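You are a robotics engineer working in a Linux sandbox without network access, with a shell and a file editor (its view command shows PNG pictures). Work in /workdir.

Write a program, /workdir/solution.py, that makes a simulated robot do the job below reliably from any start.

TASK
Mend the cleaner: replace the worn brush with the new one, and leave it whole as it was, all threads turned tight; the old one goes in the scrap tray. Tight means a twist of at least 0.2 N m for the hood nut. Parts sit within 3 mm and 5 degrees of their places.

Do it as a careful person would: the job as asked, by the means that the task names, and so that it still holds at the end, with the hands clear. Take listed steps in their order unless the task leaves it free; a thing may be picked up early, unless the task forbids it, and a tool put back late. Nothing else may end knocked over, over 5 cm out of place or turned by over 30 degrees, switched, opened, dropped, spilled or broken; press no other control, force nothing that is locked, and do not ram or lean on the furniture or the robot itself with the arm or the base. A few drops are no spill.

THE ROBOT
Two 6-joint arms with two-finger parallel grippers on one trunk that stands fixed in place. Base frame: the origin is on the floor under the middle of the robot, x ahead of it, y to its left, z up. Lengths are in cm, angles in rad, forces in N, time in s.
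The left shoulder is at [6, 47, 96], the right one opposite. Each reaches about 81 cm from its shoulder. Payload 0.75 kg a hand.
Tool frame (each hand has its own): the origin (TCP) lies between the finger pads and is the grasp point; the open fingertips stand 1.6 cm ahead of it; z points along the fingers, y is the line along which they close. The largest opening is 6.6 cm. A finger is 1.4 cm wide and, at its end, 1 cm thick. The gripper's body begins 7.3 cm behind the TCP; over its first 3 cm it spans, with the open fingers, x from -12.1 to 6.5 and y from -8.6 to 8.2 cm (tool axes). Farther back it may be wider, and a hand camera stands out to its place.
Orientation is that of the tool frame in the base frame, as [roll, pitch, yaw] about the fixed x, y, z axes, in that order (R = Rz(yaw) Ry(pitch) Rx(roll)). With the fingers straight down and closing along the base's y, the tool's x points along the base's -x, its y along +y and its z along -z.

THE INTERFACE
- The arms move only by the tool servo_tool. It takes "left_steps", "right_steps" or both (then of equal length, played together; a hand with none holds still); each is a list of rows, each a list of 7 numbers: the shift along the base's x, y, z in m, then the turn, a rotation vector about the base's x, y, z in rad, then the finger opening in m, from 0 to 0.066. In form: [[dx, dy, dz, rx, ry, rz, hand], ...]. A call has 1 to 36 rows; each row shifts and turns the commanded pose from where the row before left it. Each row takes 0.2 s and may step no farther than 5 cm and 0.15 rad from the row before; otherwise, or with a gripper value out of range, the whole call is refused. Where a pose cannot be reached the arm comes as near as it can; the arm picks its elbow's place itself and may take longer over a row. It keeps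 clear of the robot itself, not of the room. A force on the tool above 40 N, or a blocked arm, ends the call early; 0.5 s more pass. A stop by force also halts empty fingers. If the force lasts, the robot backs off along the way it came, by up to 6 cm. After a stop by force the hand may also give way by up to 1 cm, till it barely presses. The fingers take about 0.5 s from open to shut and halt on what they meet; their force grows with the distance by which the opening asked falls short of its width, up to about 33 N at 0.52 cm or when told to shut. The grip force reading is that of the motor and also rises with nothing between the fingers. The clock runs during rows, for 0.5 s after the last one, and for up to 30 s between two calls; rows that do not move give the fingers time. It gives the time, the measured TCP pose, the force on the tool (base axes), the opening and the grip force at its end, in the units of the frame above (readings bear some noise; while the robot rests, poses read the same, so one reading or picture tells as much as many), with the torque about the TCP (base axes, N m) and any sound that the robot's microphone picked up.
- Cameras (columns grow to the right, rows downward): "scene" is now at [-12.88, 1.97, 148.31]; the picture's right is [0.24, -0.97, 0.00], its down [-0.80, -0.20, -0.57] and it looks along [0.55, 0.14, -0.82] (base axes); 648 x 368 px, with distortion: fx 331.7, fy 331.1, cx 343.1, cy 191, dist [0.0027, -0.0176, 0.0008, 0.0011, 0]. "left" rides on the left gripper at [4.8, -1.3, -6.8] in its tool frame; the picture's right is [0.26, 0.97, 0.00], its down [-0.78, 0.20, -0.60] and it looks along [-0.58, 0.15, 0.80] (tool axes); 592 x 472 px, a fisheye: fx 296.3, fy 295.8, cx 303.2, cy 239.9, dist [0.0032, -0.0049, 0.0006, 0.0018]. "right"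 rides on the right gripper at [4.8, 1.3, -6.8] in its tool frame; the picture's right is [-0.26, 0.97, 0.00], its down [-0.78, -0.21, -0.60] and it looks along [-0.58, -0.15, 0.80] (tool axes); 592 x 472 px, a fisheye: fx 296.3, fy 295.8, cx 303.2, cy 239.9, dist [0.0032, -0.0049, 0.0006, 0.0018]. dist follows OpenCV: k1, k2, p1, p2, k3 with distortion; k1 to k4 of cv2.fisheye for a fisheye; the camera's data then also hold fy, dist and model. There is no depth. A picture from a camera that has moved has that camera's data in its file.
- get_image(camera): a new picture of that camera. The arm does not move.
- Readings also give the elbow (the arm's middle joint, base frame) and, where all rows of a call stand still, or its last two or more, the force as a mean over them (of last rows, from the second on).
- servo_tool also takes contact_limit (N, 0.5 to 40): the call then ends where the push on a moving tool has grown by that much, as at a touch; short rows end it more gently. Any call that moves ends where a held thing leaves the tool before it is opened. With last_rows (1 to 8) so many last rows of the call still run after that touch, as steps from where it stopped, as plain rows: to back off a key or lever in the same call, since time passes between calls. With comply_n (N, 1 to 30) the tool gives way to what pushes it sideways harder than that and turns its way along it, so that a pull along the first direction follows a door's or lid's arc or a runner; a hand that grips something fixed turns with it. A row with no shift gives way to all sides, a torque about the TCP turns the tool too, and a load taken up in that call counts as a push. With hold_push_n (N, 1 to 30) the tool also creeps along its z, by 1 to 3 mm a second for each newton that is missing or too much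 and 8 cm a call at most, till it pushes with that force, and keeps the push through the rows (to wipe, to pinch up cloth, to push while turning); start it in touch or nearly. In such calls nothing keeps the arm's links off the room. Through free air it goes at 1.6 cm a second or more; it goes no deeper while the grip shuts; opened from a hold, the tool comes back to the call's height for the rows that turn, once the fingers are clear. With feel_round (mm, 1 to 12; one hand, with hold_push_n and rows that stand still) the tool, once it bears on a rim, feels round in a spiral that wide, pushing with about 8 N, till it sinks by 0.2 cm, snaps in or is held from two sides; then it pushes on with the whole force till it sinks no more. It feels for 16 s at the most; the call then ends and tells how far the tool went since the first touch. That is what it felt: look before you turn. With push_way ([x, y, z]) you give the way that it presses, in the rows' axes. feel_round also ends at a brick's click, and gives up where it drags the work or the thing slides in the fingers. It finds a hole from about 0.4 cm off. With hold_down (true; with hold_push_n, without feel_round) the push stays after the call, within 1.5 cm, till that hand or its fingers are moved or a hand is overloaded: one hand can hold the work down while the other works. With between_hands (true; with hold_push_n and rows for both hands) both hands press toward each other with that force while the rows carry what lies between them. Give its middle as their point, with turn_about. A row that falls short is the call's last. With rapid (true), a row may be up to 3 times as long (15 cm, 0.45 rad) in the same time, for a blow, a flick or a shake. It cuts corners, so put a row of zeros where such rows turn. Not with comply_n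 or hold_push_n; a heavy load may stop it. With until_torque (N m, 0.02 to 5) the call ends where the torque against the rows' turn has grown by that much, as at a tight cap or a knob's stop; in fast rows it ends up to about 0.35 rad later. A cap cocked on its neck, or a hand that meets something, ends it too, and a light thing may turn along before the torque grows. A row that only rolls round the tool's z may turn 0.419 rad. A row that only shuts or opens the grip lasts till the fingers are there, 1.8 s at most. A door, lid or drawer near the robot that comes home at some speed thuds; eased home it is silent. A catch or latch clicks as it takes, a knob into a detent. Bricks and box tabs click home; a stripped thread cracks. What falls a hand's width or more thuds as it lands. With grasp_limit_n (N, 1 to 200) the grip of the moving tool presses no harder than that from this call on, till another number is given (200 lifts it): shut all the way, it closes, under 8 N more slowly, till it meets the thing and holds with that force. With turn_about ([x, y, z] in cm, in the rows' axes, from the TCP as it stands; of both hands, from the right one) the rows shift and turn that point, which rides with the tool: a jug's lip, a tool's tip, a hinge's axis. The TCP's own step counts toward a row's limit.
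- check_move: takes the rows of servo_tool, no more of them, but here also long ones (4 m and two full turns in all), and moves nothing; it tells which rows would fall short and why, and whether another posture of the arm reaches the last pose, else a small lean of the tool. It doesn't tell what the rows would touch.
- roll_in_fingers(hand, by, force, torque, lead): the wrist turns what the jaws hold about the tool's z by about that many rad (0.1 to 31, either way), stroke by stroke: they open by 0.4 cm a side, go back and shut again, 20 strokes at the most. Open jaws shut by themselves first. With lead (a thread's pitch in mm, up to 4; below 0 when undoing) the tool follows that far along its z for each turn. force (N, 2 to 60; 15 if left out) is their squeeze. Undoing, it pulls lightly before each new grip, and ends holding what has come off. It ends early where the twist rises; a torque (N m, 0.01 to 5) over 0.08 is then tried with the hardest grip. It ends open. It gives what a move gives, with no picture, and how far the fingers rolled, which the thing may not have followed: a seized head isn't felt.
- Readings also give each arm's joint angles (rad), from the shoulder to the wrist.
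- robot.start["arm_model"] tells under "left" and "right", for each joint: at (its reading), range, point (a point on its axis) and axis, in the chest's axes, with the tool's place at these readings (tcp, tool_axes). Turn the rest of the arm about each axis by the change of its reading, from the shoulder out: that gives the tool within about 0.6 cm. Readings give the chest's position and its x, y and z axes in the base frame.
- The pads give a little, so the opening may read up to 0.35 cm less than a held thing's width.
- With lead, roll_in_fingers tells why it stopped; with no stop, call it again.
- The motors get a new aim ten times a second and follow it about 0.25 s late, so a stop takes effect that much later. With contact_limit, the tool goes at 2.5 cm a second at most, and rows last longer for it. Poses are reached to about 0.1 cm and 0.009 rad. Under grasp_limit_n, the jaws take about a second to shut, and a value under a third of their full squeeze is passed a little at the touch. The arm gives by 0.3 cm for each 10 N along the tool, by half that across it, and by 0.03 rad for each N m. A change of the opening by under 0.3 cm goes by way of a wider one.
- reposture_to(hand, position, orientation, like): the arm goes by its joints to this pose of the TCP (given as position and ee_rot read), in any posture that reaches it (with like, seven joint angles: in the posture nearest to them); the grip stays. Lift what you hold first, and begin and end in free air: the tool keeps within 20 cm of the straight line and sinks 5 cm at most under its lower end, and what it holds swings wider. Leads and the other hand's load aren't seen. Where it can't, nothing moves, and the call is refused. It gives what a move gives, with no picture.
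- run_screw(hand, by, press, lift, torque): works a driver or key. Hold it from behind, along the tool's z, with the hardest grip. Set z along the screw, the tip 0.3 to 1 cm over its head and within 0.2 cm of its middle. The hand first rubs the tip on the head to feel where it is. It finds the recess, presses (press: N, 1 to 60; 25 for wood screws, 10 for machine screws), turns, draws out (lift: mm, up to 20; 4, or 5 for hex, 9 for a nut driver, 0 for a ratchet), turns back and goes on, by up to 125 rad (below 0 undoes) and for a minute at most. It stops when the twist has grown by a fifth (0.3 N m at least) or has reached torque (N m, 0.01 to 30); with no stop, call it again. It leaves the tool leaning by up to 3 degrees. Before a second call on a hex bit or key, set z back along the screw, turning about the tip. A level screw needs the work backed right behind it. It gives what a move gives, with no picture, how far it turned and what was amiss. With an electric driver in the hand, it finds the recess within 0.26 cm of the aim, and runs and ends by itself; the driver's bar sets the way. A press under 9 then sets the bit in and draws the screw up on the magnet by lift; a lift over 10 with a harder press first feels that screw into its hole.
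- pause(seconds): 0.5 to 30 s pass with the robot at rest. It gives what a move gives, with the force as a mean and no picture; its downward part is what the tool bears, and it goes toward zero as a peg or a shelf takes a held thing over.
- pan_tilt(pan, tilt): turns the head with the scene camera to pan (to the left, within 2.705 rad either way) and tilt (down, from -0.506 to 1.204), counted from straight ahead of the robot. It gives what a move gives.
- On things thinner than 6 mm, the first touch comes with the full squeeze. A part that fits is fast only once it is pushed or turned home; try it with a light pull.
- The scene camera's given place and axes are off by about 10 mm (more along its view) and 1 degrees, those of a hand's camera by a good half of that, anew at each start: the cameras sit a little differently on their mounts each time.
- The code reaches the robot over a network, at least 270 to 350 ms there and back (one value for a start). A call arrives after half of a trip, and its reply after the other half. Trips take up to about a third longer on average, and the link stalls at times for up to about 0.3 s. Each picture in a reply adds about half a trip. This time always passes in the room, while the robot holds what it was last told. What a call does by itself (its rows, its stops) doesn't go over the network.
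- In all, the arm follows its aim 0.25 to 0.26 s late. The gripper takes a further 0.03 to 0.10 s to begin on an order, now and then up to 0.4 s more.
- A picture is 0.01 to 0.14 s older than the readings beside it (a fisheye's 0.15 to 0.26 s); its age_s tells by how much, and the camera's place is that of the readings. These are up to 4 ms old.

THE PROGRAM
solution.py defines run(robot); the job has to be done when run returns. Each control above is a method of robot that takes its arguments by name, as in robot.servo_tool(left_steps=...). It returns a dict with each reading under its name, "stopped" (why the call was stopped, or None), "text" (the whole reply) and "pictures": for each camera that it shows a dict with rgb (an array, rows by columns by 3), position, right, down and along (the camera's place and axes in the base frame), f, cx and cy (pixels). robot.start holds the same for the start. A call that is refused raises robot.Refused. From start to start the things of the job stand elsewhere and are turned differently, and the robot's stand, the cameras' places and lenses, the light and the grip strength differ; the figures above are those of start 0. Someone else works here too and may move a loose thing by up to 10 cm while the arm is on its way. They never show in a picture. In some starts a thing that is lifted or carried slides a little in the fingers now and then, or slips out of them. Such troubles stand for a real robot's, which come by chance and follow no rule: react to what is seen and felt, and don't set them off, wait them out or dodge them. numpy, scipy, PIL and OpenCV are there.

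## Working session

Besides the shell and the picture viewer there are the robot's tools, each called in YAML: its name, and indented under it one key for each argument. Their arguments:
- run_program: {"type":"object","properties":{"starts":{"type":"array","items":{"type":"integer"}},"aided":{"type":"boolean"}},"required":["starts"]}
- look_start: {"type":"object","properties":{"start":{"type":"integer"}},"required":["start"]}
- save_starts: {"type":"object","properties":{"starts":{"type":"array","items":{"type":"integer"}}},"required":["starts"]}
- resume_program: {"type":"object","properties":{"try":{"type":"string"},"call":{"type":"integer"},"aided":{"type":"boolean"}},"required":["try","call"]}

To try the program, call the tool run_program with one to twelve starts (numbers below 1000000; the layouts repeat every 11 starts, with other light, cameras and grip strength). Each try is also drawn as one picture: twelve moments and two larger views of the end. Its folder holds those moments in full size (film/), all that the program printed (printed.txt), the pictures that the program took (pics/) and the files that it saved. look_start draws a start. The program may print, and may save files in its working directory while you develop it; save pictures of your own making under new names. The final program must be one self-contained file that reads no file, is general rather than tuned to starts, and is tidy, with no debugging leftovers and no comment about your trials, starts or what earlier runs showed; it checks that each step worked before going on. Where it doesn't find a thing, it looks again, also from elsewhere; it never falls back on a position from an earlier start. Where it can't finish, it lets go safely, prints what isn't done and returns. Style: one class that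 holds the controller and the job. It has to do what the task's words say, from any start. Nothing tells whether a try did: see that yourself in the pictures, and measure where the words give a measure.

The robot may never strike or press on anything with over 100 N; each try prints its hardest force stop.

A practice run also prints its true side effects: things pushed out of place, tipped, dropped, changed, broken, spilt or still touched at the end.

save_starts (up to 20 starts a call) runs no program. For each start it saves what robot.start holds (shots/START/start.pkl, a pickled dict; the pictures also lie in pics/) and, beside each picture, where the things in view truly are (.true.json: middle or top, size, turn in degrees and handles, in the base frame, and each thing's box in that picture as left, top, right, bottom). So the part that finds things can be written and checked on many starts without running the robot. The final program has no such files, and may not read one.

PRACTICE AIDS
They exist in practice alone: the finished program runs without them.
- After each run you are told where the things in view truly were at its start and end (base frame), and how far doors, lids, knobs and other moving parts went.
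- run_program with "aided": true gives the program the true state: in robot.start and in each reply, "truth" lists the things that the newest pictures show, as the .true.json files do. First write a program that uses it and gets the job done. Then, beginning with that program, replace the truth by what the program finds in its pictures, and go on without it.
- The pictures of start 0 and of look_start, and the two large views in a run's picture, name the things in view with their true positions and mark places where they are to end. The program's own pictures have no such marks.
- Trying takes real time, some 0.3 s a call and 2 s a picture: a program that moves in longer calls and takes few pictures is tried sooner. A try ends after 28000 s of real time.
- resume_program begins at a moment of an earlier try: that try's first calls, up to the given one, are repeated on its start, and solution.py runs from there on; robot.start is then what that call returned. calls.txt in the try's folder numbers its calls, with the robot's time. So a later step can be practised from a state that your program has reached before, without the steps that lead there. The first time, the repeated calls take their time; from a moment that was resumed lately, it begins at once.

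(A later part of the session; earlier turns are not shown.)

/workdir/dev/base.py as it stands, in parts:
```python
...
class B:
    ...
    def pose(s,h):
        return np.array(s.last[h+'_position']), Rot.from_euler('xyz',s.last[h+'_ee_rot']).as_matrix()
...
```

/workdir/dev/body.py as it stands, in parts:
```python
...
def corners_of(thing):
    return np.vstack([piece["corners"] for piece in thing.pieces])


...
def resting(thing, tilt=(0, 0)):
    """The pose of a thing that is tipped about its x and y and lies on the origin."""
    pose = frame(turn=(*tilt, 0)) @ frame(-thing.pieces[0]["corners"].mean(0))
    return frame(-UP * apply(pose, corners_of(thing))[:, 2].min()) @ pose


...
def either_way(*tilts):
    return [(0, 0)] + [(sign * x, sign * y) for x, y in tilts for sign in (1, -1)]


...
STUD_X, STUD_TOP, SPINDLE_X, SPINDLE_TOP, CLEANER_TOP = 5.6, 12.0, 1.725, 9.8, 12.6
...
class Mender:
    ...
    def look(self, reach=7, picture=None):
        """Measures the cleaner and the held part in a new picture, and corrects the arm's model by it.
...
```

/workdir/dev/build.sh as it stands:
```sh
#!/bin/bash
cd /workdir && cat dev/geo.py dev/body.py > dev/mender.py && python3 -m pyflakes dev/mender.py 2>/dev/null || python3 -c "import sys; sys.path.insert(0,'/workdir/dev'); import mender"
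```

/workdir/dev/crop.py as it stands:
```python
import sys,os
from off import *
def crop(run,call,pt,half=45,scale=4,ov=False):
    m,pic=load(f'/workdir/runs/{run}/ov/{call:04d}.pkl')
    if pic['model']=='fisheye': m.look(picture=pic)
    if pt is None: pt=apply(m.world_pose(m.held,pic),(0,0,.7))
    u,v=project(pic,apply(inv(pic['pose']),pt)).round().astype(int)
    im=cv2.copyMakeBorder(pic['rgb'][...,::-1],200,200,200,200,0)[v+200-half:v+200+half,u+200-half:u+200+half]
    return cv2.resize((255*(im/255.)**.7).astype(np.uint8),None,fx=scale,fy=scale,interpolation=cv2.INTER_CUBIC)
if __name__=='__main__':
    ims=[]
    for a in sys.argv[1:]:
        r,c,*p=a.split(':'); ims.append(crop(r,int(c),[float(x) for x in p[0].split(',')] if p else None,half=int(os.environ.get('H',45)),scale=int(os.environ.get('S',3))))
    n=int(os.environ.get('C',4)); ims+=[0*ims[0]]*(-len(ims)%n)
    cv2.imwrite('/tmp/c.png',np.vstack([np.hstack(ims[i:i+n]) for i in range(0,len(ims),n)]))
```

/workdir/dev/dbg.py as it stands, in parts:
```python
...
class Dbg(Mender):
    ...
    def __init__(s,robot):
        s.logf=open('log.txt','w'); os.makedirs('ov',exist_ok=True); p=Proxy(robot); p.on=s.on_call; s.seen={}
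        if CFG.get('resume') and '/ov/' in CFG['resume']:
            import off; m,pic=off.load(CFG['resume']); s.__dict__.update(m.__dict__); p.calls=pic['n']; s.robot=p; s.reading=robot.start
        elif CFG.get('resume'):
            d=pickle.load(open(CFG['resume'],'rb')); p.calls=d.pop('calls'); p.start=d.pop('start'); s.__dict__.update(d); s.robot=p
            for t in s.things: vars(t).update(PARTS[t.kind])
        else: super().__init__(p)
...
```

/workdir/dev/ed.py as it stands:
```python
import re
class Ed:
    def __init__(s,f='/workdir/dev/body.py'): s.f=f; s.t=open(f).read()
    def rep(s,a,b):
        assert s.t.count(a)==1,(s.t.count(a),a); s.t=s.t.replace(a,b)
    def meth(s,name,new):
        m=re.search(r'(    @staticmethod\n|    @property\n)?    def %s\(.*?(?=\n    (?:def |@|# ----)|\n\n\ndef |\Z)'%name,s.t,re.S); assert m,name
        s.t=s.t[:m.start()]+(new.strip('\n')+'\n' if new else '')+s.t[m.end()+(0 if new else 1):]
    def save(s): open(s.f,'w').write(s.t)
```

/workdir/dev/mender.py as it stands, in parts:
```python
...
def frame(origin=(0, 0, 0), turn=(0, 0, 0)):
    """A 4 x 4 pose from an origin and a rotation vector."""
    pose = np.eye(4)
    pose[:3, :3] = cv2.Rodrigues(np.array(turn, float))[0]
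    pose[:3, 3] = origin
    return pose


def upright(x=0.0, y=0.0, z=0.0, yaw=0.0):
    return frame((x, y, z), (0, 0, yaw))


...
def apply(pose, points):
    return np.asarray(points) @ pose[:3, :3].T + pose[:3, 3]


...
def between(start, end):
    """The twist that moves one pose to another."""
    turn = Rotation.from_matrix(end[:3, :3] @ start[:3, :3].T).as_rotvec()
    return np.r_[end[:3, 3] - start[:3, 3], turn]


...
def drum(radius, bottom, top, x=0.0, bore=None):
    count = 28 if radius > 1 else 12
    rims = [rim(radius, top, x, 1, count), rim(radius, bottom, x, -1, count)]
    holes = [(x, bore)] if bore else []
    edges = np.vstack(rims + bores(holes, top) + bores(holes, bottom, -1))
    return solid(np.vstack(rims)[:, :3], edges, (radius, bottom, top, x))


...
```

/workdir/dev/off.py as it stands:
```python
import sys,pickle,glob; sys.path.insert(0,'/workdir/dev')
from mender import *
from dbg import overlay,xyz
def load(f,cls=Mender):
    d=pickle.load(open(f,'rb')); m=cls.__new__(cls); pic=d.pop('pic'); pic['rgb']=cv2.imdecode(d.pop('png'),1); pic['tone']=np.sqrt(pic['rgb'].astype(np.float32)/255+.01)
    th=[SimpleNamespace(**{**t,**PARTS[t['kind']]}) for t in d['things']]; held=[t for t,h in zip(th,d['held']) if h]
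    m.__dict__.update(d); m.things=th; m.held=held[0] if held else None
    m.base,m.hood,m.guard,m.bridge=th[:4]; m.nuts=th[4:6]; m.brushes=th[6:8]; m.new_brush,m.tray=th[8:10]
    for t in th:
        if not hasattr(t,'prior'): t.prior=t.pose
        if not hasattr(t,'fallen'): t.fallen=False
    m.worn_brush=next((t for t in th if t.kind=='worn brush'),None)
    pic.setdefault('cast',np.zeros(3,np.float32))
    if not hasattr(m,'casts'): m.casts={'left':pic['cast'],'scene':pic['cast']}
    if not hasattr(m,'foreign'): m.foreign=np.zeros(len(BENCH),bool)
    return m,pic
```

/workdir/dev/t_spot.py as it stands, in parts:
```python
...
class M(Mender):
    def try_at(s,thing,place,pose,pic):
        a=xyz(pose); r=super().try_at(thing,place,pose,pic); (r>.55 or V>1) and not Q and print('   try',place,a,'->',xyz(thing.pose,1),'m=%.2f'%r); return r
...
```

```bash
cd /workdir/dev; cat > /tmp/t.py <<'E'
import sys; sys.path.insert(0,'/workdir/dev')
from off import *
np.set_printoptions(precision=2,suppress=True,linewidth=200)
for call,p in ((176,(11,-3.25)),(178,(11,-3.25)),(181,(11.1,-3.2)),(553,(-17.96,10.8))):
    m,pic=load(f'/workdir/runs/043_start179/ov/{call:04d}.pkl'); m.look(picture=pic); t=m.things[5]; out=[]
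    for r,b in ((.65,.3),(.72,.3),(.76,.3),(.8,.3),(.76,.34),(.76,.26)):
        t.pieces=[drum(1.26,.4,1.4,bore=.36),drum(r,0,.4,bore=b)]
        mm=m.try_at(t,'astray',frame((*p,0))@resting(t,(0,np.pi)),pic); out.append('%.2f/%.2f'%(mm,t.pose[2,3]))
    print(call,out)
for call in (233,237,239,241,243,245):
    m,pic=load(f'/workdir/runs/043_start175/ov/{call:04d}.pkl'); t=m.hood; t.place=None; m.held=None
    if pic['model']!='fisheye': continue
    m.look(picture=pic); best=[]
    for a in (-.3,-.5,-.7,-.9):
      for b in (-.2,0,.2):
        P=frame((1.27,1.41,10.3))@upright(yaw=-.21)@frame(turn=(a,b,0))@frame((0,0,-3.05))
        best.append((m.try_at(t,'astray',P,pic),t.pose))
    mm,P=max(best,key=lambda x:x[0]); print(call,'%.2f'%mm,apply(P,(0,0,3.05)),between(np.eye(4),P)[3:],apply(P,corners_of(t))[:,2].min(),'cl %.2f'%pic['match'])
E
python3 /tmp/t.py; V=2 python3 t_spot.py 043_start175:233:1 2>&1 | grep -vE "WARN|search" | tail -42 | cut -c1-120
```

```text
176 ['0.79/2.04', '0.88/1.83', '0.88/1.64', '0.84/1.58', '0.89/1.59', '0.89/1.65']
178 ['0.79/1.98', '0.78/1.82', '0.77/1.60', '0.77/1.56', '0.79/1.54', '0.77/1.63']
181 ['0.67/1.36', '0.89/1.40', '0.86/1.29', '0.78/1.29', '0.89/1.29', '0.80/1.32']
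553 ['0.74/1.66', '0.78/1.61', '0.79/1.48', '0.68/1.47', '0.82/1.48', '0.79/1.49']
233 0.98 [ 1.19  1.46 10.27] [-0.56  0.37 -0.11] 4.205589528614233 cl 0.29
237 0.96 [ 1.27  1.41 10.29] [-0.57  0.37 -0.11] 4.23575362994292 cl 0.06
239 0.39 [ 0.85  1.47 10.63] [-0.65  0.32 -0.16] 4.995270354151197 cl 0.20
241 0.50 [ 1.27  1.41 10.3 ] [-0.32 -0.17 -0.21] 5.2543304181792 cl 0.50
243 0.89 [ 1.28  1.33 10.38] [-0.57  0.36 -0.11] 4.356514236646727 cl 0.12
245 0.94 [ 1.24  1.44 10.29] [-0.56  0.37 -0.1 ] 4.20897714706166 cl 0.28
   try bench [  1.6    6.     0.   -22.33   0.  ] -> [  1.65   5.87  -0.04 -22.8    0.02] m=0.00
   try astray [0.  0.  4.3 0.  0. ] -> [ 0.1   0.39  4.37 -0.55  4.1 ] m=0.15
   try astray [  1.6    6.     0.   -22.33   0.  ] -> [  1.35   5.24   0.28 -22.33   7.23] m=0.00
   try astray [  0.91   5.56   1.02 -22.33   8.02] -> [  0.41   4.79   1.37 -17.79  12.7 ] m=0.00
   try astray [  1.98   4.9    1.02 -28.06   8.02] -> [  1.63   5.14   1.02 -23.26   1.18] m=0.00
   try astray [  1.98   6.41   0.52 -22.33  11.46] -> [  2.08   6.01   0.54 -24.45   7.8 ] m=0.00
   try astray [  1.07   4.84   0.52 -22.33  11.46] -> [  1.14   4.89   0.61 -21.49  10.92] m=0.00
   try astray [  2.4    7.53   1.13 -22.33  25.78] -> [  2.55   6.92   1.15 -24.41  20.73] m=0.00
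   try astray [  0.8    3.87   1.13 -22.33  25.78] -> [  0.81   4.3    1.15 -20.72  19.34] m=0.00
   try astray [  2.65   7.97   1.67 -22.33  40.11] -> [  2.67   8.09   1.81 -23.13  42.09] m=0.00
   try astray [  0.55   3.28   1.67 -22.33  40.11] -> [  0.56   3.4    2.08 -20.22  39.67] m=0.00
   try astray [  0.27   4.55   2.5  -10.87  20.05] -> [  0.29   4.42   2.54 -10.51  20.54] m=0.00
   try astray [  2.47   3.77   2.5  -33.79  20.05] -> [  2.31   4.03   2.32 -30.52  13.2 ] m=0.00
   try astray [  0.1    0.1    4.3  -17.19   0.  ] -> [ -0.01   0.17   4.1  -17.47   2.11] m=0.41
   try astray [  0.49   2.83   5.32 -17.19   8.02] -> [  0.59   3.02   5.52 -18.07   8.37] m=0.36
   try astray [  0.71  -0.43   5.32 -17.19   8.02] -> [  0.23  -0.44   5.22 -18.51   1.66] m=0.43
   try astray [-0.06  0.45  4.82  5.73 11.46] -> [ 0.05  0.59  4.69  4.76 13.21] m=0.26
   try astray [ -0.18  -0.88   4.82 -17.19  11.46] -> [ -0.22  -0.73   4.41 -17.81   9.75] m=0.33
   try astray [  0.69   1.72   5.43 -17.19  25.78] -> [  0.52   1.55   5.57 -16.62  22.35] m=0.32
   try astray [  0.34  -0.1    5.43 -11.46  25.78] -> [  0.66   0.18   5.04 -11.8   21.72] m=0.20
   try astray [  1.48   3.78   5.97 -17.19  40.11] -> [  1.45   3.86   6.32 -17.54  42.16] m=0.36
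   try astray [  0.36  -0.28   5.97 -11.46  40.11] -> [  0.65  -0.35   5.89 -12.57  40.6 ] m=0.19
   try astray [ -0.27   0.81   6.8  -11.46  20.05] -> [ -0.2    0.63   7.23 -11.73  19.27] m=0.12
   try astray [  1.3   -1.06   6.8  -17.19  20.05] -> [  1.4   -1.23   6.77 -18.42  21.63] m=0.22
   try astray [  0.3   -0.6    6.2  -17.19   0.  ] -> [  0.33  -0.54   6.09 -18.45   1.24] m=0.39
   try astray [-0.42 -0.68  7.22 11.46  8.02] -> [-0.43 -0.99  7.1  11.21  9.65] m=0.21
   try astray [  0.81  -1.23   7.22 -17.19   8.02] -> [  0.84  -0.95   7.41 -20.31   7.27] m=0.44
   try astray [  0.48   0.43   6.72 -17.19  11.46] -> [  0.42   0.72   6.46 -17.55  14.46] m=0.30
   try astray [ 0.16 -0.9   6.72  5.73 11.46] -> [ 0.13 -0.81  6.64  5.58 10.23] m=0.13
   try astray [  0.69   0.97   7.33 -17.19  25.78] -> [  0.4    1.02   7.13 -14.78  25.23] m=0.21
   try astray [ 0.43 -1.32  7.33  5.73 25.78] -> [ 0.44 -1.19  7.08  5.55 24.44] m=0.24
   try astray [  0.73   0.98   7.87 -17.19  40.11] -> [  0.6    1.32   7.89 -15.81  42.59] m=0.30
   try astray [ 0.69 -1.93  7.87 11.46 40.11] -> [ 0.57 -2.07  7.93 11.38 40.74] m=0.16
   try astray [-0.54 -0.    8.7   5.73 20.05] -> [-0.32 -0.04  8.48  4.95 17.95] m=0.18
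   try astray [  2.5   -1.71   8.7  -17.19  20.05] -> [  2.48  -2.28   8.68 -18.98  20.09] m=0.15
043_start175 233 hood False None [ 0.05 -0.69 14.15  0.59  7.14] m=0.00 cleaner m=0.29 19.2s
```

```bash
cd /workdir/dev; python3 - <<'E'
from ed import Ed
e=Ed()
e.rep('''    "hood": dict(colour="grey", seat=4.3, entry=STUD_TOP - 5.8, round=False,
                 tilts=either_way((0, 0.14), (0.2, 0), (0.45, 0), (0.7, 0), (0, 0.35)),
''','''    "hood": dict(colour="grey", seat=4.3, entry=STUD_TOP - 5.8, round=False,
                 tilts=either_way((0, 0.14), (0.2, 0), (0.45, 0), (0, 0.35), (0.5, 0.3), (0.5, -0.3)),
''')
e.rep("drum(0.65, 0, 0.4, bore=0.3)]","drum(0.75, 0, 0.4, bore=0.34)]")
e.save()
E
./build.sh; python3 t_spot.py 043_start179:176:5 043_start179:178:5 043_start179:181:5 043_start179:553:5 043_start175:233:1 043_start175:237:1 043_start175:245:1 2>&1 | grep -E "^043|grip"
```

```text
043_start179 176 nut True astray [  11.12   -3.23    1.49 -108.29  179.05] m=0.90 cleaner m=0.88 3.6s
  grip None 2.7s
043_start179 178 nut True astray [  11.12   -3.21    1.57 -108.    178.63] m=0.81 cleaner m=0.89 6.6s
  grip (array([  11.38,   -2.98,    2.07, -137.94,   38.13]), 'room 0.27') 2.9s
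043_start179 181 nut True astray [  11.11   -3.23    1.29 -107.51  178.31] m=0.81 cleaner m=0.58 7.0s
  grip (array([11.31, -3.23,  1.82, -2.48,  6.44]), 'room 0.15') 2.4s
043_start179 553 nut True astray [ -17.94   10.8     1.5  -180.    179.63] m=0.86 cleaner m=0.50 2.8s
  grip (array([ -17.52,   11.05,    1.86, -150.39,   48.36]), 'room 2.07') 1.0s
043_start175 233 hood True astray [  0.08  -0.05   7.8  -11.34  37.13] m=0.67 cleaner m=0.29 20.7s
  grip (array([  2.4 ,   2.62,  12.16, -11.34,  37.13]), 'room 2.11') 0.1s
043_start175 237 hood True astray [  0.17  -0.12   7.85 -11.97  38.43] m=0.93 cleaner m=0.06 10.6s
  grip (array([  2.55,   2.62,  12.13, -11.97,  38.43]), 'room 2.00') 0.0s
043_start175 245 hood False None [ 0.05 -0.69 14.15  0.59  7.14] m=0.00 cleaner m=0.28 23.3s
```

```bash
cd /workdir/dev; ls ../runs/043_start178/ov/02[23]*.pkl | xargs -n1 basename | tr '\n' ' '; echo '{"truth":1,"resume":"/workdir/runs/043_start178/ov/0234.pkl","until":5}' > cfg.json
```

```text
0228.pkl 0230.pkl 0232.pkl 0234.pkl 0236.pkl 0239.pkl 
```

resume_program:
  try: "043_start178"
  call: 234
  aided: true

```text
start 178: the program crashed; ended at 558 s after 0 calls; force stops 0; side effects: none; picture: runs/044_start178/film.png
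truly, at the start (base frame, cm): new brush middle [65.5, 11.0, 76.3], turned -133.0 degrees; brush hood middle [52.0, 11.7, 81.3], turned -135.0 degrees; splash guard middle [52.0, 11.7, 84.8], turned -135.0 degrees; hood nut middle [55.9, 15.6, 85.9], turned -135.0 degrees; hood nut middle [48.0, 7.7, 85.9], turned -135.0 degrees; scrap top [42.9, -0.5, 74.6], turned 5.0 degrees; scrap tray middle [42.9, -0.6, 75.5], turned 5.0 degrees
truly, at the end (base frame, cm): new brush middle [65.5, 11.0, 76.3], turned -133.0 degrees; bearing bridge middle [51.9, 11.7, 83.7], turned -135.0 degrees; brush hood middle [51.4, 12.1, 82.7], turned -135.0 degrees; splash guard middle [34.0, 5.7, 74.4], turned -135.0 degrees; hood nut middle [60.2, 24.9, 74.7], turned -71.0 degrees; hood nut middle [49.9, 29.3, 74.7], turned -69.0 degrees; scrap top [42.9, -0.5, 74.6], turned 5.0 degrees; scrap tray middle [42.9, -0.6, 75.5], turned 5.0 degrees; leaflet middle [76.6, -10.0, 87.3], turned -152.0 degrees
ll last):
  File "/workdir/dev/mender.py", line 1516, in persist
    return step(*arguments)
  File "/workdir/dev/dbg.py", line 126, in g
    if s.began!=i: s.began=s.step=i; s.ckpt()
                                     ~~~~~~^^
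  File "/workdir/dev/dbg.py", line 54, in ckpt
    d=s.state(); d['calls']=s.robot.calls; d['start']={k:v for k,v in s.robot.start.items() if k!='pictures'}; pickle.dump(d,open(f'ck{s.step:02d}_{s.robot.calls}.pkl','wb')); s.say('== step',s.step)
                                                                                                                                                                                ~~~~~^^^^^^^^^^^^^^^^^^
  File "/workdir/dev/dbg.py", line 38, in say
    def say(s,*a): print(f"[{s.robot.calls:4d} {s.reading['t']:6.1f}]"+'  '*s.depth,*a,file=s.logf,flush=True)
                                                ~~~~~~~~~^^^^^
KeyError: 't'

During handling of the above exception, another exception occurred:

Traceback (most recent call last):
  File "/workdir/dev/dbg.py", line 152, in run
    else: m.mend()
          ~~~~~~^^
  File "/workdir/dev/mender.py", line 1602, in mend
    self.persist(*steps[0][1:])
    ~~~~~~~~~~~~^^^^^^^^^^^^^^^
  File "/workdir/dev/mender.py", line 1520, in persist
    print(f"Trying again: {mishap}.")
    ~~~~~^^^^^^^^^^^^^^^^^^^^^^^^^^^^
  File "/workdir/dev/dbg.py", line 147, in shout
    def shout(x): m.say('MISHAP' if x.startswith('Try') else 'SAYS',x); print(x[:150])
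                  ~~~~~^^^^^^^^^^^^^^^^^^^^^^^^^^^^^^^^^^^^^^^^^^^^^^^
  File "/workdir/dev/dbg.py", line 38, in say
    def say(s,*a): print(f"[{s.robot.calls:4d} {s.reading['t']:6.1f}]"+'  '*s.depth,*a,file=s.logf,flush=True)
                                                ~~~~~~~~~^^^^^
KeyError: 't'

During handling of the above exception, another exception occurred:

Traceback (most recent call last):
  File "/workdir/dev/dbg.py", line 154, in run
    m.say(traceback.format_exc()); print('FAILED at step',m.step,repr(e))
    ~~~~~^^^^^^^^^^^^^^^^^^^^^^^^
  File "/workdir/dev/dbg.py", line 38, in say
    def say(s,*a): print(f"[{s.robot.calls:4d} {s.reading['t']:6.1f}]"+'  '*s.depth,*a,file=s.logf,flush=True)
                                                ~~~~~~~~~^^^^^
KeyError: 't'
```

```bash
cd /workdir/dev; python3 - <<'E'
from ed import Ed
d=Ed('/workdir/dev/dbg.py')
d.rep("s.robot=p; s.reading=robot.start\n","s.robot=p; s.reading=robot.start if 't' in robot.start else s.reading\n")
d.save()
E
```

```text
(no output)
```

resume_program:
  try: "043_start178"
  call: 234
  aided: true

```text
start 178: the program ran to its end; ended at 623 s after 30 calls; force stops 0; side effects: none; picture: runs/045_start178/film.png
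truly, at the start (base frame, cm): new brush middle [65.5, 11.0, 76.3], turned -133.0 degrees; brush hood middle [52.0, 11.7, 81.3], turned -135.0 degrees; splash guard middle [52.0, 11.7, 84.8], turned -135.0 degrees; hood nut middle [55.9, 15.6, 85.9], turned -135.0 degrees; hood nut middle [48.0, 7.7, 85.9], turned -135.0 degrees; scrap top [42.9, -0.5, 74.6], turned 5.0 degrees; scrap tray middle [42.9, -0.6, 75.5], turned 5.0 degrees
truly, at the end (base frame, cm): fitted brush middle [53.2, 12.8, 80.7], turned -135.0 degrees; new brush middle [65.5, 11.0, 76.3], turned -133.0 degrees; bearing bridge middle [51.9, 11.7, 83.7], turned -135.0 degrees; brush hood middle [45.1, 18.6, 77.0], turned -135.0 degrees; splash guard middle [34.0, 5.7, 74.4], turned -135.0 degrees; hood nut middle [60.2, 24.9, 74.7], turned -71.0 degrees; hood nut middle [49.9, 29.3, 74.7], turned -69.0 degrees; worn brush middle [50.8, 10.5, 80.7], turned -135.0 degrees; scrap top [42.9, -0.5, 74.6], turned 5.0 degrees; scrap tray middle [42.9, -0.6, 75.5], turned 5.0 degrees; hold-down bar middle [73.2, 32.9, 74.6], turned -46.0 degrees; hold-down bar middle [76.7, 36.4, 74.6], turned -45.0 degrees; leaflet middle [76.6, -10.0, 87.3], turned -152.0 degrees
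The cleaner is mended.
Trying again: 'left_joint angles'.
Trying again: 'left_joint angles'.
Trying again: 'left_joint angles'.
Trying again: 'left_joint angles'.
The hand isn't clear: 'left_joint angles'.
calls 264 t 622.8 real 59 cpu 16
```

```bash
cd /workdir/dev; echo '{"truth":1}' > cfg.json; cp body.py body_v8.py
```

```text
(no output)
```

run_program:
  starts: [110,114,122,124,125,129,132,139,140,168,171,310]
  aided: true

```text
start 110: the program ran to its end; ended at 1342 s after 580 calls; force stops 0; side effects: none; picture: runs/046_start110/film.png
truly, at the start (base frame, cm): new brush middle [52.4, 38.8, 76.3], turned 24.0 degrees; brush hood middle [52.0, 18.7, 81.3], turned -135.0 degrees; splash guard middle [52.0, 18.7, 84.8], turned -135.0 degrees; hood nut middle [55.9, 22.7, 85.9], turned -135.0 degrees; hood nut middle [48.0, 14.8, 85.9], turned -135.0 degrees; scrap top [34.3, 11.0, 74.4], turned -135.0 degrees; scrap tray middle [34.3, 11.0, 75.2], turned -135.0 degrees
truly, at the end (base frame, cm): bearing bridge middle [52.1, 18.7, 83.7], turned -135.0 degrees; brush hood middle [52.1, 18.7, 81.3], turned -135.0 degrees; splash guard middle [51.9, 18.7, 84.8], turned -135.0 degrees; hood nut middle [55.9, 22.7, 85.9], turned -47.0 degrees; hood nut middle [48.0, 14.8, 85.9], turned -89.0 degrees; worn brush middle [34.5, 10.7, 76.7], turned -135.0 degrees; scrap top [34.3, 11.0, 74.4], turned -135.0 degrees
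The cleaner is mended.
calls 580 t 1342.3 real 1550 cpu 108

start 114: the program ran to its end; ended at 802 s after 268 calls; force stops 0; side effects: none; picture: runs/046_start114/film.png
truly, at the start (base frame, cm): new brush middle [41.1, 14.0, 76.3], turned 1.0 degrees; brush hood middle [52.0, 11.7, 81.3], turned -135.0 degrees; splash guard middle [52.0, 11.7, 84.8], turned -135.0 degrees; hood nut middle [55.9, 15.6, 85.9], turned -135.0 degrees; hood nut middle [48.0, 7.7, 85.9], turned -135.0 degrees; scrap top [34.3, 3.9, 74.4], turned -135.0 degrees; scrap tray middle [34.3, 3.9, 75.2], turned -135.0 degrees; hold-down bar middle [73.2, 32.9, 74.6], turned -46.0 degrees
truly, at the end (base frame, cm): new brush middle [41.1, 14.0, 76.3], turned 1.0 degrees; bearing bridge middle [52.0, 11.6, 83.7], turned -135.0 degrees; brush hood middle [52.4, 11.1, 82.7], turned -135.0 degrees; splash guard middle [62.7, 29.1, 74.4], turned -135.0 degrees; hood nut middle [59.8, 34.7, 74.7], turned -57.0 degrees; hood nut middle [56.3, 31.2, 74.7], turned -72.0 degrees; worn brush middle [50.7, 10.5, 80.7], turned -134.0 degrees; scrap top [34.3, 3.9, 74.4], turned -135.0 degrees; scrap tray middle [34.3, 3.9, 75.2], turned -135.0 degrees
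Trying again: the hood left the fingers.
Trying again: the fingers missed the hood.
Trying again: the fingers missed the hood.
Trying again: the fingers missed the hood.
Stopped: the fingers missed the hood. Not done: take off the hood; take off the bridge; tell the worn brush from the good one; put the worn brush in t
calls 268 t 801.7 real 1254 cpu 230

start 122: the program ran to its end; ended at 1467 s after 632 calls; force stops 0; side effects: none; picture: runs/046_start122/film.png
truly, at the start (base frame, cm): new brush middle [42.3, 15.6, 76.3], turned 53.0 degrees; brush hood middle [52.0, 11.7, 81.3], turned -135.0 degrees; splash guard middle [52.0, 11.7, 84.8], turned -135.0 degrees; hood nut middle [55.9, 15.6, 85.9], turned -135.0 degrees; hood nut middle [48.0, 7.7, 85.9], turned -135.0 degrees; scrap top [34.3, 3.9, 74.4], turned -135.0 degrees; scrap tray middle [34.3, 3.9, 75.2], turned -135.0 degrees
truly, at the end (base frame, cm): new brush middle [50.8, 10.4, 80.7], turned 60.0 degrees; bearing bridge middle [52.0, 11.6, 83.7], turned -135.0 degrees; brush hood middle [52.0, 11.5, 81.3], turned -135.0 degrees; splash guard middle [52.0, 11.6, 84.8], turned -135.0 degrees; hood nut middle [55.9, 15.6, 85.9], turned -29.0 degrees; hood nut middle [48.0, 7.7, 85.9], turned -37.0 degrees; worn brush middle [34.6, 3.8, 76.7], turned -135.0 degrees; scrap top [34.3, 3.9, 74.4], turned -135.0 degrees; scrap tray middle [34.3, 3.9, 75.2], turned -135.0 degrees
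Trying again: the bridge left the fingers.
The cleaner is mended.
calls 632 t 1467.2 real 1672 cpu 144

start 124: the program ran to its end; ended at 1370 s after 601 calls; force stops 0; side effects: none; picture: runs/046_start124/film.png
truly, at the start (base frame, cm): new brush middle [48.3, 27.8, 76.3], turned -99.0 degrees; brush hood middle [52.0, 18.7, 81.3], turned -135.0 degrees; splash guard middle [52.0, 18.7, 84.8], turned -135.0 degrees; hood nut middle [55.9, 22.7, 85.9], turned -135.0 degrees; hood nut middle [48.0, 14.8, 85.9], turned -135.0 degrees; scrap top [41.5, 9.4, 74.8], turned 154.0 degrees; scrap tray middle [41.5, 9.3, 75.6], turned 154.0 degrees; leaflet middle [71.0, -2.0, 87.3], turned -118.0 degrees
truly, at the end (base frame, cm): bearing bridge middle [52.1, 18.7, 83.7], turned -135.0 degrees; brush hood middle [52.0, 18.7, 81.3], turned -135.0 degrees; splash guard middle [52.1, 18.7, 84.8], turned -135.0 degrees; hood nut middle [55.9, 22.7, 85.9], turned -45.0 degrees; hood nut middle [48.0, 14.8, 85.9], turned -38.0 degrees; worn brush middle [41.7, 9.4, 77.1], turned -130.0 degrees; scrap top [41.5, 9.4, 74.8], turned 154.0 degrees
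Trying again: the bridge has moved.
The cleaner is mended.
calls 601 t 1369.4 real 1582 cpu 111

start 125: the program ran to its end; ended at 1583 s after 691 calls; force stops 0; side effects: none; picture: runs/046_start125/film.png
truly, at the start (base frame, cm): new brush middle [41.1, 14.0, 76.3], turned 1.0 degrees; brush hood middle [52.0, 11.7, 81.3], turned -135.0 degrees; splash guard middle [52.0, 11.7, 84.8], turned -135.0 degrees; hood nut middle [55.9, 15.6, 85.9], turned -135.0 degrees; hood nut middle [48.0, 7.7, 85.9], turned -135.0 degrees; scrap top [34.3, 3.9, 74.4], turned -135.0 degrees; scrap tray middle [34.3, 3.9, 75.2], turned -135.0 degrees
truly, at the end (base frame, cm): new brush middle [50.8, 10.5, 80.7], turned -22.0 degrees; bearing bridge middle [52.0, 11.6, 83.7], turned -135.0 degrees; brush hood middle [52.0, 11.6, 81.3], turned -135.0 degrees; splash guard middle [52.0, 11.7, 84.8], turned -135.0 degrees; hood nut middle [55.9, 15.6, 85.9], turned -33.0 degrees; hood nut middle [48.0, 7.7, 85.9], turned -36.0 degrees; worn brush middle [34.4, 3.7, 76.7], turned -134.0 degrees; scrap top [34.3, 3.9, 74.4], turned -135.0 degrees; scrap tray middle [34.3, 3.9, 75.2], turned -135.0 degrees
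Trying again: the worn brush left the fingers.
Trying again: the brush left the fingers.
The cleaner is mended.
calls 691 t 1583.1 real 1757 cpu 144

start 129: the program ran to its end; ended at 1962 s after 438 calls; force stops 0; side effects: none; picture: runs/046_start129/film.png
truly, at the start (base frame, cm): new brush middle [38.0, 9.6, 76.3], turned -131.0 degrees; brush hood middle [52.0, 11.7, 81.3], turned -135.0 degrees; splash guard middle [52.0, 11.7, 84.8], turned -135.0 degrees; hood nut middle [55.9, 15.6, 85.9], turned -135.0 degrees; hood nut middle [48.0, 7.7, 85.9], turned -135.0 degrees; scrap top [52.9, -0.5, 74.4], turned 110.0 degrees; scrap tray middle [52.9, -0.5, 75.2], turned 110.0 degrees; leaflet middle [71.1, -11.2, 87.3], turned -131.0 degrees
truly, at the end (base frame, cm): fitted brush middle [53.2, 12.9, 80.7], turned -135.0 degrees; new brush middle [50.8, 10.4, 80.7], turned -130.0 degrees; bearing bridge middle [52.1, 11.7, 83.7], turned -135.0 degrees; brush hood middle [41.1, 24.4, 76.6], turned -135.0 degrees; splash guard middle [58.6, 30.7, 74.4], turned -135.0 degrees; hood nut middle [33.6, 5.9, 74.7], turned -73.0 degrees; hood nut middle [61.3, 24.9, 74.7], turned -87.0 degrees; worn brush middle [53.2, 0.0, 76.7], turned -57.0 degrees; scrap top [52.9, -0.5, 74.4], turned 110.0 degrees
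Trying again: the hood left the fingers.
Trying again: the hood wasn't found.
Trying again: the hood wasn't found.
Trying again: the hood wasn't found.
Stopped: the hood wasn't found. Not done: fit the hood; fit the guard; screw a nut on tight; screw a nut on tight; check the cleaner.
calls 438 t 1962.3 real 2584 cpu 992

start 132: the program ran to its end; ended at 1451 s after 624 calls; force stops 0; side effects: none; picture: runs/046_start132/film.png
truly, at the start (base frame, cm): new brush middle [52.4, 38.8, 76.3], turned 24.0 degrees; brush hood middle [52.0, 18.7, 81.3], turned -135.0 degrees; splash guard middle [52.0, 18.7, 84.8], turned -135.0 degrees; hood nut middle [55.9, 22.7, 85.9], turned -135.0 degrees; hood nut middle [48.0, 14.8, 85.9], turned -135.0 degrees; scrap top [34.3, 11.0, 74.4], turned -135.0 degrees; scrap tray middle [34.3, 11.0, 75.2], turned -135.0 degrees; leaflet middle [69.9, 2.6, 87.3], turned -142.0 degrees
truly, at the end (base frame, cm): bearing bridge middle [52.0, 18.7, 83.7], turned -135.0 degrees; brush hood middle [52.0, 18.6, 81.3], turned -135.0 degrees; splash guard middle [52.1, 18.7, 84.8], turned -135.0 degrees; hood nut middle [55.9, 22.7, 85.9], turned -45.0 degrees; hood nut middle [48.0, 14.8, 85.9], turned -43.0 degrees; worn brush middle [34.4, 10.6, 76.7], turned -136.0 degrees; scrap top [34.3, 10.9, 74.4], turned -135.0 degrees
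Trying again: the worn brush left the fingers.
The cleaner is mended.
calls 624 t 1450.8 real 1640 cpu 117

start 139: the program ran to its end; ended at 1472 s after 646 calls; force stops 0; side effects: none; picture: runs/046_start139/film.png
truly, at the start (base frame, cm): new brush middle [50.5, 28.9, 76.3], turned 52.0 degrees; brush hood middle [55.5, 15.2, 81.3], turned -135.0 degrees; splash guard middle [55.5, 15.2, 84.8], turned -135.0 degrees; hood nut middle [59.5, 19.2, 85.9], turned -135.0 degrees; hood nut middle [51.5, 11.3, 85.9], turned -135.0 degrees; scrap top [42.2, 9.4, 74.6], turned -134.0 degrees; scrap tray middle [42.2, 9.5, 75.5], turned -134.0 degrees
truly, at the end (base frame, cm): bearing bridge middle [55.5, 15.2, 83.7], turned -135.0 degrees; brush hood middle [55.5, 15.1, 81.3], turned -135.0 degrees; splash guard middle [55.5, 15.2, 84.8], turned -135.0 degrees; hood nut middle [59.5, 19.2, 85.9], turned 20.0 degrees; hood nut middle [51.5, 11.3, 85.9], turned -42.0 degrees; worn brush middle [42.7, 9.4, 76.9], turned -135.0 degrees; scrap top [42.2, 9.4, 74.6], turned -134.0 degrees
The cleaner is mended.
calls 646 t 1471.4 real 1682 cpu 125

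start 140: the program ran to its end; ended at 1014 s after 430 calls; force stops 0; side effects: none; picture: runs/046_start140/film.png
truly, at the start (base frame, cm): new brush middle [38.0, 9.6, 76.3], turned -131.0 degrees; brush hood middle [52.0, 11.7, 81.3], turned -135.0 degrees; splash guard middle [52.0, 11.7, 84.8], turned -135.0 degrees; hood nut middle [55.9, 15.6, 85.9], turned -135.0 degrees; hood nut middle [48.0, 7.7, 85.9], turned -135.0 degrees; scrap top [52.9, -0.5, 74.4], turned 110.0 degrees; scrap tray middle [52.9, -0.5, 75.2], turned 110.0 degrees
truly, at the end (base frame, cm): bearing bridge middle [52.0, 11.6, 83.7], turned -135.0 degrees; brush hood middle [52.1, 11.6, 81.3], turned -135.0 degrees; splash guard middle [61.4, 2.9, 75.8], turned -128.0 degrees; hood nut middle [61.2, 24.9, 74.7], turned -84.0 degrees; hood nut middle [33.5, 5.6, 74.7], turned -72.0 degrees; worn brush middle [53.7, -0.6, 76.7], turned -82.0 degrees; scrap top [52.9, -0.5, 74.4], turned 110.0 degrees
Trying again: the brush left the fingers.
Trying again: the brush has moved.
Trying again: the guard left the fingers.
Trying again: the hand has no room at the guard.
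Trying again: the hand has no room at the guard.
Trying again: the hand has no room at the guard.
Stopped: the hand has no room at the guard. Not done: fit the guard; screw a nut on tight; screw a nut on tight; check the cleaner.
calls 430 t 1014.2 real 1365 cpu 142

start 168: the program ran to its end; ended at 1438 s after 630 calls; force stops 0; side effects: none; picture: runs/046_start168/film.png
truly, at the start (base frame, cm): new brush middle [48.3, 27.8, 76.3], turned -99.0 degrees; brush hood middle [52.0, 18.7, 81.3], turned -135.0 degrees; splash guard middle [52.0, 18.7, 84.8], turned -135.0 degrees; hood nut middle [55.9, 22.7, 85.9], turned -135.0 degrees; hood nut middle [48.0, 14.8, 85.9], turned -135.0 degrees; scrap top [41.5, 9.4, 74.8], turned 154.0 degrees; scrap tray middle [41.5, 9.3, 75.6], turned 154.0 degrees
truly, at the end (base frame, cm): bearing bridge middle [52.0, 18.7, 83.7], turned -135.0 degrees; brush hood middle [52.0, 18.7, 81.3], turned -135.0 degrees; splash guard middle [52.0, 18.6, 84.8], turned -135.0 degrees; hood nut middle [55.9, 22.7, 85.9], turned -44.0 degrees; hood nut middle [48.0, 14.8, 85.9], turned -44.0 degrees; worn brush middle [41.3, 9.1, 77.1], turned -134.0 degrees; scrap top [41.5, 9.4, 74.8], turned 154.0 degrees
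Trying again: the worn brush left the fingers.
Trying again: the nut has moved.
The cleaner is mended.
calls 630 t 1438.1 real 1650 cpu 124

start 171: the program ran to its end; ended at 1317 s after 576 calls; force stops 0; side effects: none; picture: runs/046_start171/film.png
truly, at the start (base frame, cm): new brush middle [53.6, 38.5, 76.3], turned 60.0 degrees; brush hood middle [48.4, 22.3, 81.3], turned -135.0 degrees; splash guard middle [48.4, 22.3, 84.8], turned -135.0 degrees; hood nut middle [52.4, 26.2, 85.9], turned -135.0 degrees; hood nut middle [44.5, 18.3, 85.9], turned -135.0 degrees; scrap top [30.8, 14.5, 74.4], turned -135.0 degrees; scrap tray middle [30.8, 14.5, 75.2], turned -135.0 degrees; leaflet middle [64.3, 4.1, 87.3], turned -125.0 degrees
truly, at the end (base frame, cm): bearing bridge middle [48.5, 22.3, 83.7], turned -135.0 degrees; brush hood middle [48.6, 22.2, 81.3], turned -135.0 degrees; splash guard middle [48.5, 22.2, 84.8], turned -135.0 degrees; hood nut middle [52.4, 26.2, 85.9], turned -38.0 degrees; hood nut middle [44.5, 18.3, 85.9], turned -37.0 degrees; worn brush middle [31.2, 14.4, 76.7], turned -136.0 degrees; scrap top [30.8, 14.5, 74.4], turned -135.0 degrees
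The cleaner is mended.
calls 576 t 1316.5 real 1556 cpu 122

start 310: the program ran to its end; ended at 1434 s after 629 calls; force stops 0; side effects: none; picture: runs/046_start310/film.png
truly, at the start (base frame, cm): new brush middle [65.5, 11.0, 76.3], turned -133.0 degrees; brush hood middle [52.0, 11.7, 81.3], turned -135.0 degrees; splash guard middle [52.0, 11.7, 84.8], turned -135.0 degrees; hood nut middle [55.9, 15.6, 85.9], turned -135.0 degrees; hood nut middle [48.0, 7.7, 85.9], turned -135.0 degrees; scrap top [42.9, -0.5, 74.6], turned 5.0 degrees; scrap tray middle [42.9, -0.5, 75.5], turned 5.0 degrees
truly, at the end (base frame, cm): bearing bridge middle [52.0, 11.7, 83.7], turned -135.0 degrees; brush hood middle [52.0, 11.6, 81.3], turned -135.0 degrees; splash guard middle [52.0, 11.6, 84.8], turned -135.0 degrees; hood nut middle [55.9, 15.6, 85.9], turned -26.0 degrees; hood nut middle [48.0, 7.7, 85.9], turned -36.0 degrees; worn brush middle [43.2, -0.9, 76.9], turned -138.0 degrees; scrap top [42.9, -0.5, 74.6], turned 5.0 degrees; scrap tray middle [42.9, -0.5, 75.5], turned 5.0 degrees
The cleaner is mended.
calls 629 t 1433.3 real 1657 cpu 123
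```

```bash
cd /workdir/runs; ../dev/sl 046_start114 208 242 170 | grep -vE "search|try |TRUE (hood nut|new|fit|worn|spl|scr|bear)|spot (nut|brush|tray|guard)" | cut -c1-170 | head -40; ../dev/sl 046_start129 0 999 170 | grep -B7 -A3 "MISHAP.*left the" | cut -c1-170 | grep -v TRUE; ../dev/sl 046_start140 0 999 170 | grep -B5 -A40 "MISHAP.*guard left the" | grep -vE "search|try |spot (nut|brush|worn|tray)" | cut -c1-170 | head -30
```

```text
[208 515.4] look m=0.84 hand [0.34 0.12 12.73 179.85 0.56] corr [-0.09 -0.02 -0.05] 0.2deg
[209 518.8] move 4 [0.42 -0.08 9.87 179.93 0.03] err [-0.07 0.15 -0.24] F [3.9 -3.8 -3.2] gap 6.56
[210 521.1] move 3 [0.42 -0.08 9.87 179.93 0.03] err [0.07 0.01 0.17] F [10.4 -8.7 0.1] gap 6.56
[211 521.1] TRUE brush hood [(-0.0, -0.14, 7.4, 0.0, 0)]
[211 523.1] fingers 0 (10,) 5.2 9.9 [0.48 -0.1 10.16 -179.9 0.05]
[212 523.1] !! servo_tool stopped in row 13 (left hand): the held thing left the tool; the commanded pose is now the measured one []
[212 526.5] push 9 [0.48 -0.09 20.5 -179.76 5.12] err [-0.16 0.01 -0.1 ] F [14.2 -11.7 2.1] gap 3.19
[212 526.5] MISHAP Trying again: the hood left the fingers.
[214 528.9] fingers 3.04 () 2.99 0.0 [0.33 -0.07 20.67 -179.93 5.12]
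[214 528.9] > pick hood
[215 530.1] fingers 6.800000000000001 () 6.6 0.0 [0.33 -0.07 20.67 -179.93 5.12]
[215 530.1] > find hood
[216 530.1] look m=0.09 hand [0.33 -0.07 20.67 -179.93 5.12] corr [0. 0. 0.] 0.0deg
[216 530.1] spot hood True astray m=0.86 [-0.05 0.74 5.74 -0.3 26.98]
[217 546.5] move 3 [-0.1 -0.54 19.43 -179.97 5.22] err [0.05 0.02 -0.37] F [7. -5.8 -1.6] gap 6.6
[218 546.5] look m=0.50 hand [-0.04 -0.49 19.05 -179.73 4.62] corr [0. 0.02 -0.01] 0.1deg
[218 546.5] spot hood True astray m=0.81 [0.01 0.77 5.73 -0.26 26.95]
[219 570.6] move 13 [-1.42 -2.86 22.7 150.65 49.08] err [-0.11 -0.07 0.58] F [-0.7 0.5 -1. ] gap 6.6
[220 573.8] move 7 [-1.4 -2.94 14.51 152.03 46.75] err [-0.06 0.01 0.16] F [1.2 -2.3 -1.8] gap 6.6
[221 573.8] look m=0.36 hand [-1.46 -2.93 14.66 152.37 46.78] corr [0. 0. 0.] 0.0deg
[221 573.8] spot hood True astray m=0.79 [0.06 0.71 5.89 -0.41 26.4 ]
[222 597.1] move 6 [-1.3 -2.75 14.14 152.69 46.33] err [0.01 0.03 0.22] F [-1.4 1.3 -0.4] gap 6.6
[223 600.0] move 6 [-1.18 -1.85 11.59 153.23 45.86] err [-0.08 -0.07 0.28] F [5.2 -6.9 0.2] gap 6.6
[224 602.6] move 5 [-1.18 -1.85 11.59 153.23 45.86] err [0.02 0.03 0.1 ] F [5. -7.2 -1. ] gap 6.6
[225 602.6] TRUE brush hood [(-0.14, -0.85, 8.8, 0.0, 25)]
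[225 604.3] fingers 0 (10,) 5.85 8.6 [-1.19 -1.8 11.88 153.56 45.75]
[226 605.3] fingers 0 (10,) 5.85 7.8 [-1.19 -1.82 11.94 153.66 45.75]
[226 605.3] MISHAP Trying again: the fingers missed the hood.
[227 605.3] TRUE brush hood [(-0.14, -0.85, 8.9, 0.0, 25)]
[228 606.5] TRUE brush hood [(-0.14, -0.71, 8.7, 0.0, 26)]
[228 607.5] fingers 7.449999999999999 () 6.63 0.0 [-1.2 -1.82 11.92 153.77 45.7 ]
[229 611.0] push 9 [-1.2 -1.73 22.21 153.18 46.33] err [0.11 0.08 0.18] F [-5. 7.4 -2.6] gap 6.63
[229 611.0] > pick hood
[229 611.0] > find hood
[230 615.0] move 12 [0.02 -0.53 19.55 -179.97 5.38] err [0.1 -0.01 0.51] F [6.7 -5.9 2. ] gap 6.63
[231 615.0] look m=0.66 hand [0.12 -0.55 20.07 -180. 5.96] corr [-0. -0.01 0.01] 0.0deg
[231 615.0] spot hood True astray m=0.80 [0. 0.78 5.68 -0.18 27.11]
[232 637.5] move 13 [-1.43 -2.89 22.74 150.46 49.26] err [-0.01 0.1 -0.28] F [-5.3 7.7 -3.6] gap 6.63
[233 640.7] move 7 [-1.41 -2.96 14.46 151.89 46.88] err [-0.19 -0.01 -0.27] F [9.9 -14.5 -1.5] gap 6.63
[234 640.7] look m=0.25 hand [-1.6 -2.98 14.19 151.35 46.95] corr [0. 0. 0.] 0.0deg
[320 770.6] move 3 [1.59 9.79 8.36 179.98 0.07] err [-0.16 0.24 -0. ] F [-5.6 2.7 -2. ] gap 6.59
[321 772.9] move 3 [1.59 9.79 8.36 179.98 0.07] err [-0.08 0.08 -0.16] F [7.8 -5.4 -1.1] gap 6.59
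[322 775.4] move 4 [1.59 9.79 5.66 179.98 0.07] err [0.01 -0.01 -0.05] F [3.5 -1.5 -2.1] gap 6.59
[323 777.6] fingers 0 (10,) 5.18 10.1 [1.56 9.86 5.58 -179.99 0.08]
[324 777.6] !! servo_tool stopped in row 15 (left hand): the held thing left the tool; the commanded pose is now the measured one []
[324 781.5] push 12 [1.56 9.86 20.14 -179.99 0.08] err [-0.06 0.03 -0.02] F [1.4 -0.8 1.6] gap 3.4
[324 781.5] MISHAP Trying again: the hood left the fingers.
[326 784.0] fingers 3.18 () 3.2 0.1 [1.51 9.82 19.91 -179.78 0.21]
[326 784.0] > pick hood
[327 785.4] fingers 6.800000000000001 () 6.58 0.0 [1.49 9.81 19.91 -179.77 0.26]
[400 926.7] push 12 [18.52 8.72 16.68 -179.93 0.23] err [-0.05 -0.02 -0.19] F [0.6 -0.3 -1.8] gap 3.17
[401 926.7] look m=0.50 hand [18.47 8.7 16.49 -179.94 0.26] corr [0. 0. 0.] 0.0deg held m=0.89 [0.32 0. 1.92] [0.05 -0.16 0.1 ] at [18.15 8.71 14.56 -0.04 0.34]
[401 926.7] > fit_on guard
[402 926.7] !! servo_tool stopped in row 13 (left hand): the held thing left the tool; the commanded pose is now the measured one []
[402 930.8] move 9 [0.32 0.04 16.54 -179.88 1.32] err [0.02 -0.09 0.18] F [-12.8 9. -3.8] gap 1.98
[402 930.8] MISHAP Trying again: the guard left the fingers.
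[404 933.5] fingers 1.6 () 1.61 0.0 [0.29 -0.1 16.73 179.95 1.26]
[404 933.5] > pick guard
[405 934.7] fingers 4.800000000000001 () 4.79 0.1 [0.29 -0.1 16.73 179.95 1.26]
[405 934.7] > find guard
[406 934.7] look m=0.87 hand [0.22 -0.08 16.73 179.97 1.22] corr [-0.07 0.02 0. ] 0.1deg
[406 934.7] spot guard True astray m=0.94 [0.42 -13.04 1.11 8.58 10.74]
[407 941.8] move 10 [0.41 -12.37 15.97 -178.76 36.45] err [-0.22 0.07 -0.31] F [-5.6 4.7 -2.2] gap 4.79
[408 941.8] look m=0.53 hand [0.2 -12.3 15.67 -178.49 36.23] corr [0.01 -0.01 0.01] 0.0deg
[408 941.8] spot guard True astray m=0.86 [0.42 -12.85 1.29 7.69 10.87]
[408 941.8] > make_room guard
[408 941.8] > drag guard
[408 941.8] MISHAP Trying again: the hand has no room at the guard.
[410 951.4] fingers 4.800000000000001 () 4.79 0.1 [0.2 -12.34 15.75 -178.48 36.35]
[411 954.1] push 5 [0.2 -12.3 20.05 -178.33 38.71] err [-0.06 0.07 -0.55] F [0.3 0.9 -3.8] gap 4.79
[411 954.1] > pick guard
[411 954.1] > find guard
[412 956.3] push 3 [0.13 -12.22 20.44 -178.39 38.71] err [-0.05 0.06 -0.49] F [-0.1 0.7 -1.5] gap 4.79
[413 958.8] move 4 [0.41 -12.17 15.97 -178.8 35.84] err [0.12 -0.18 0.51] F [-17.7 14.9 -1.5] gap 4.79
[414 958.8] look m=0.77 hand [0.51 -12.35 16.47 -179.04 36.03] corr [-0.01 0. -0.01] 0.0deg
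[414 958.8] spot guard True astray m=0.85 [0.45 -12.88 1.32 7.61 11.16]
[414 958.8] > make_room guard
[414 958.8] > drag guard
[414 958.8] MISHAP Trying again: the hand has no room at the guard.
[416 969.3] fingers 4.800000000000001 () 4.79 0.0 [0.52 -12.42 16.92 -179.02 36.15]
```

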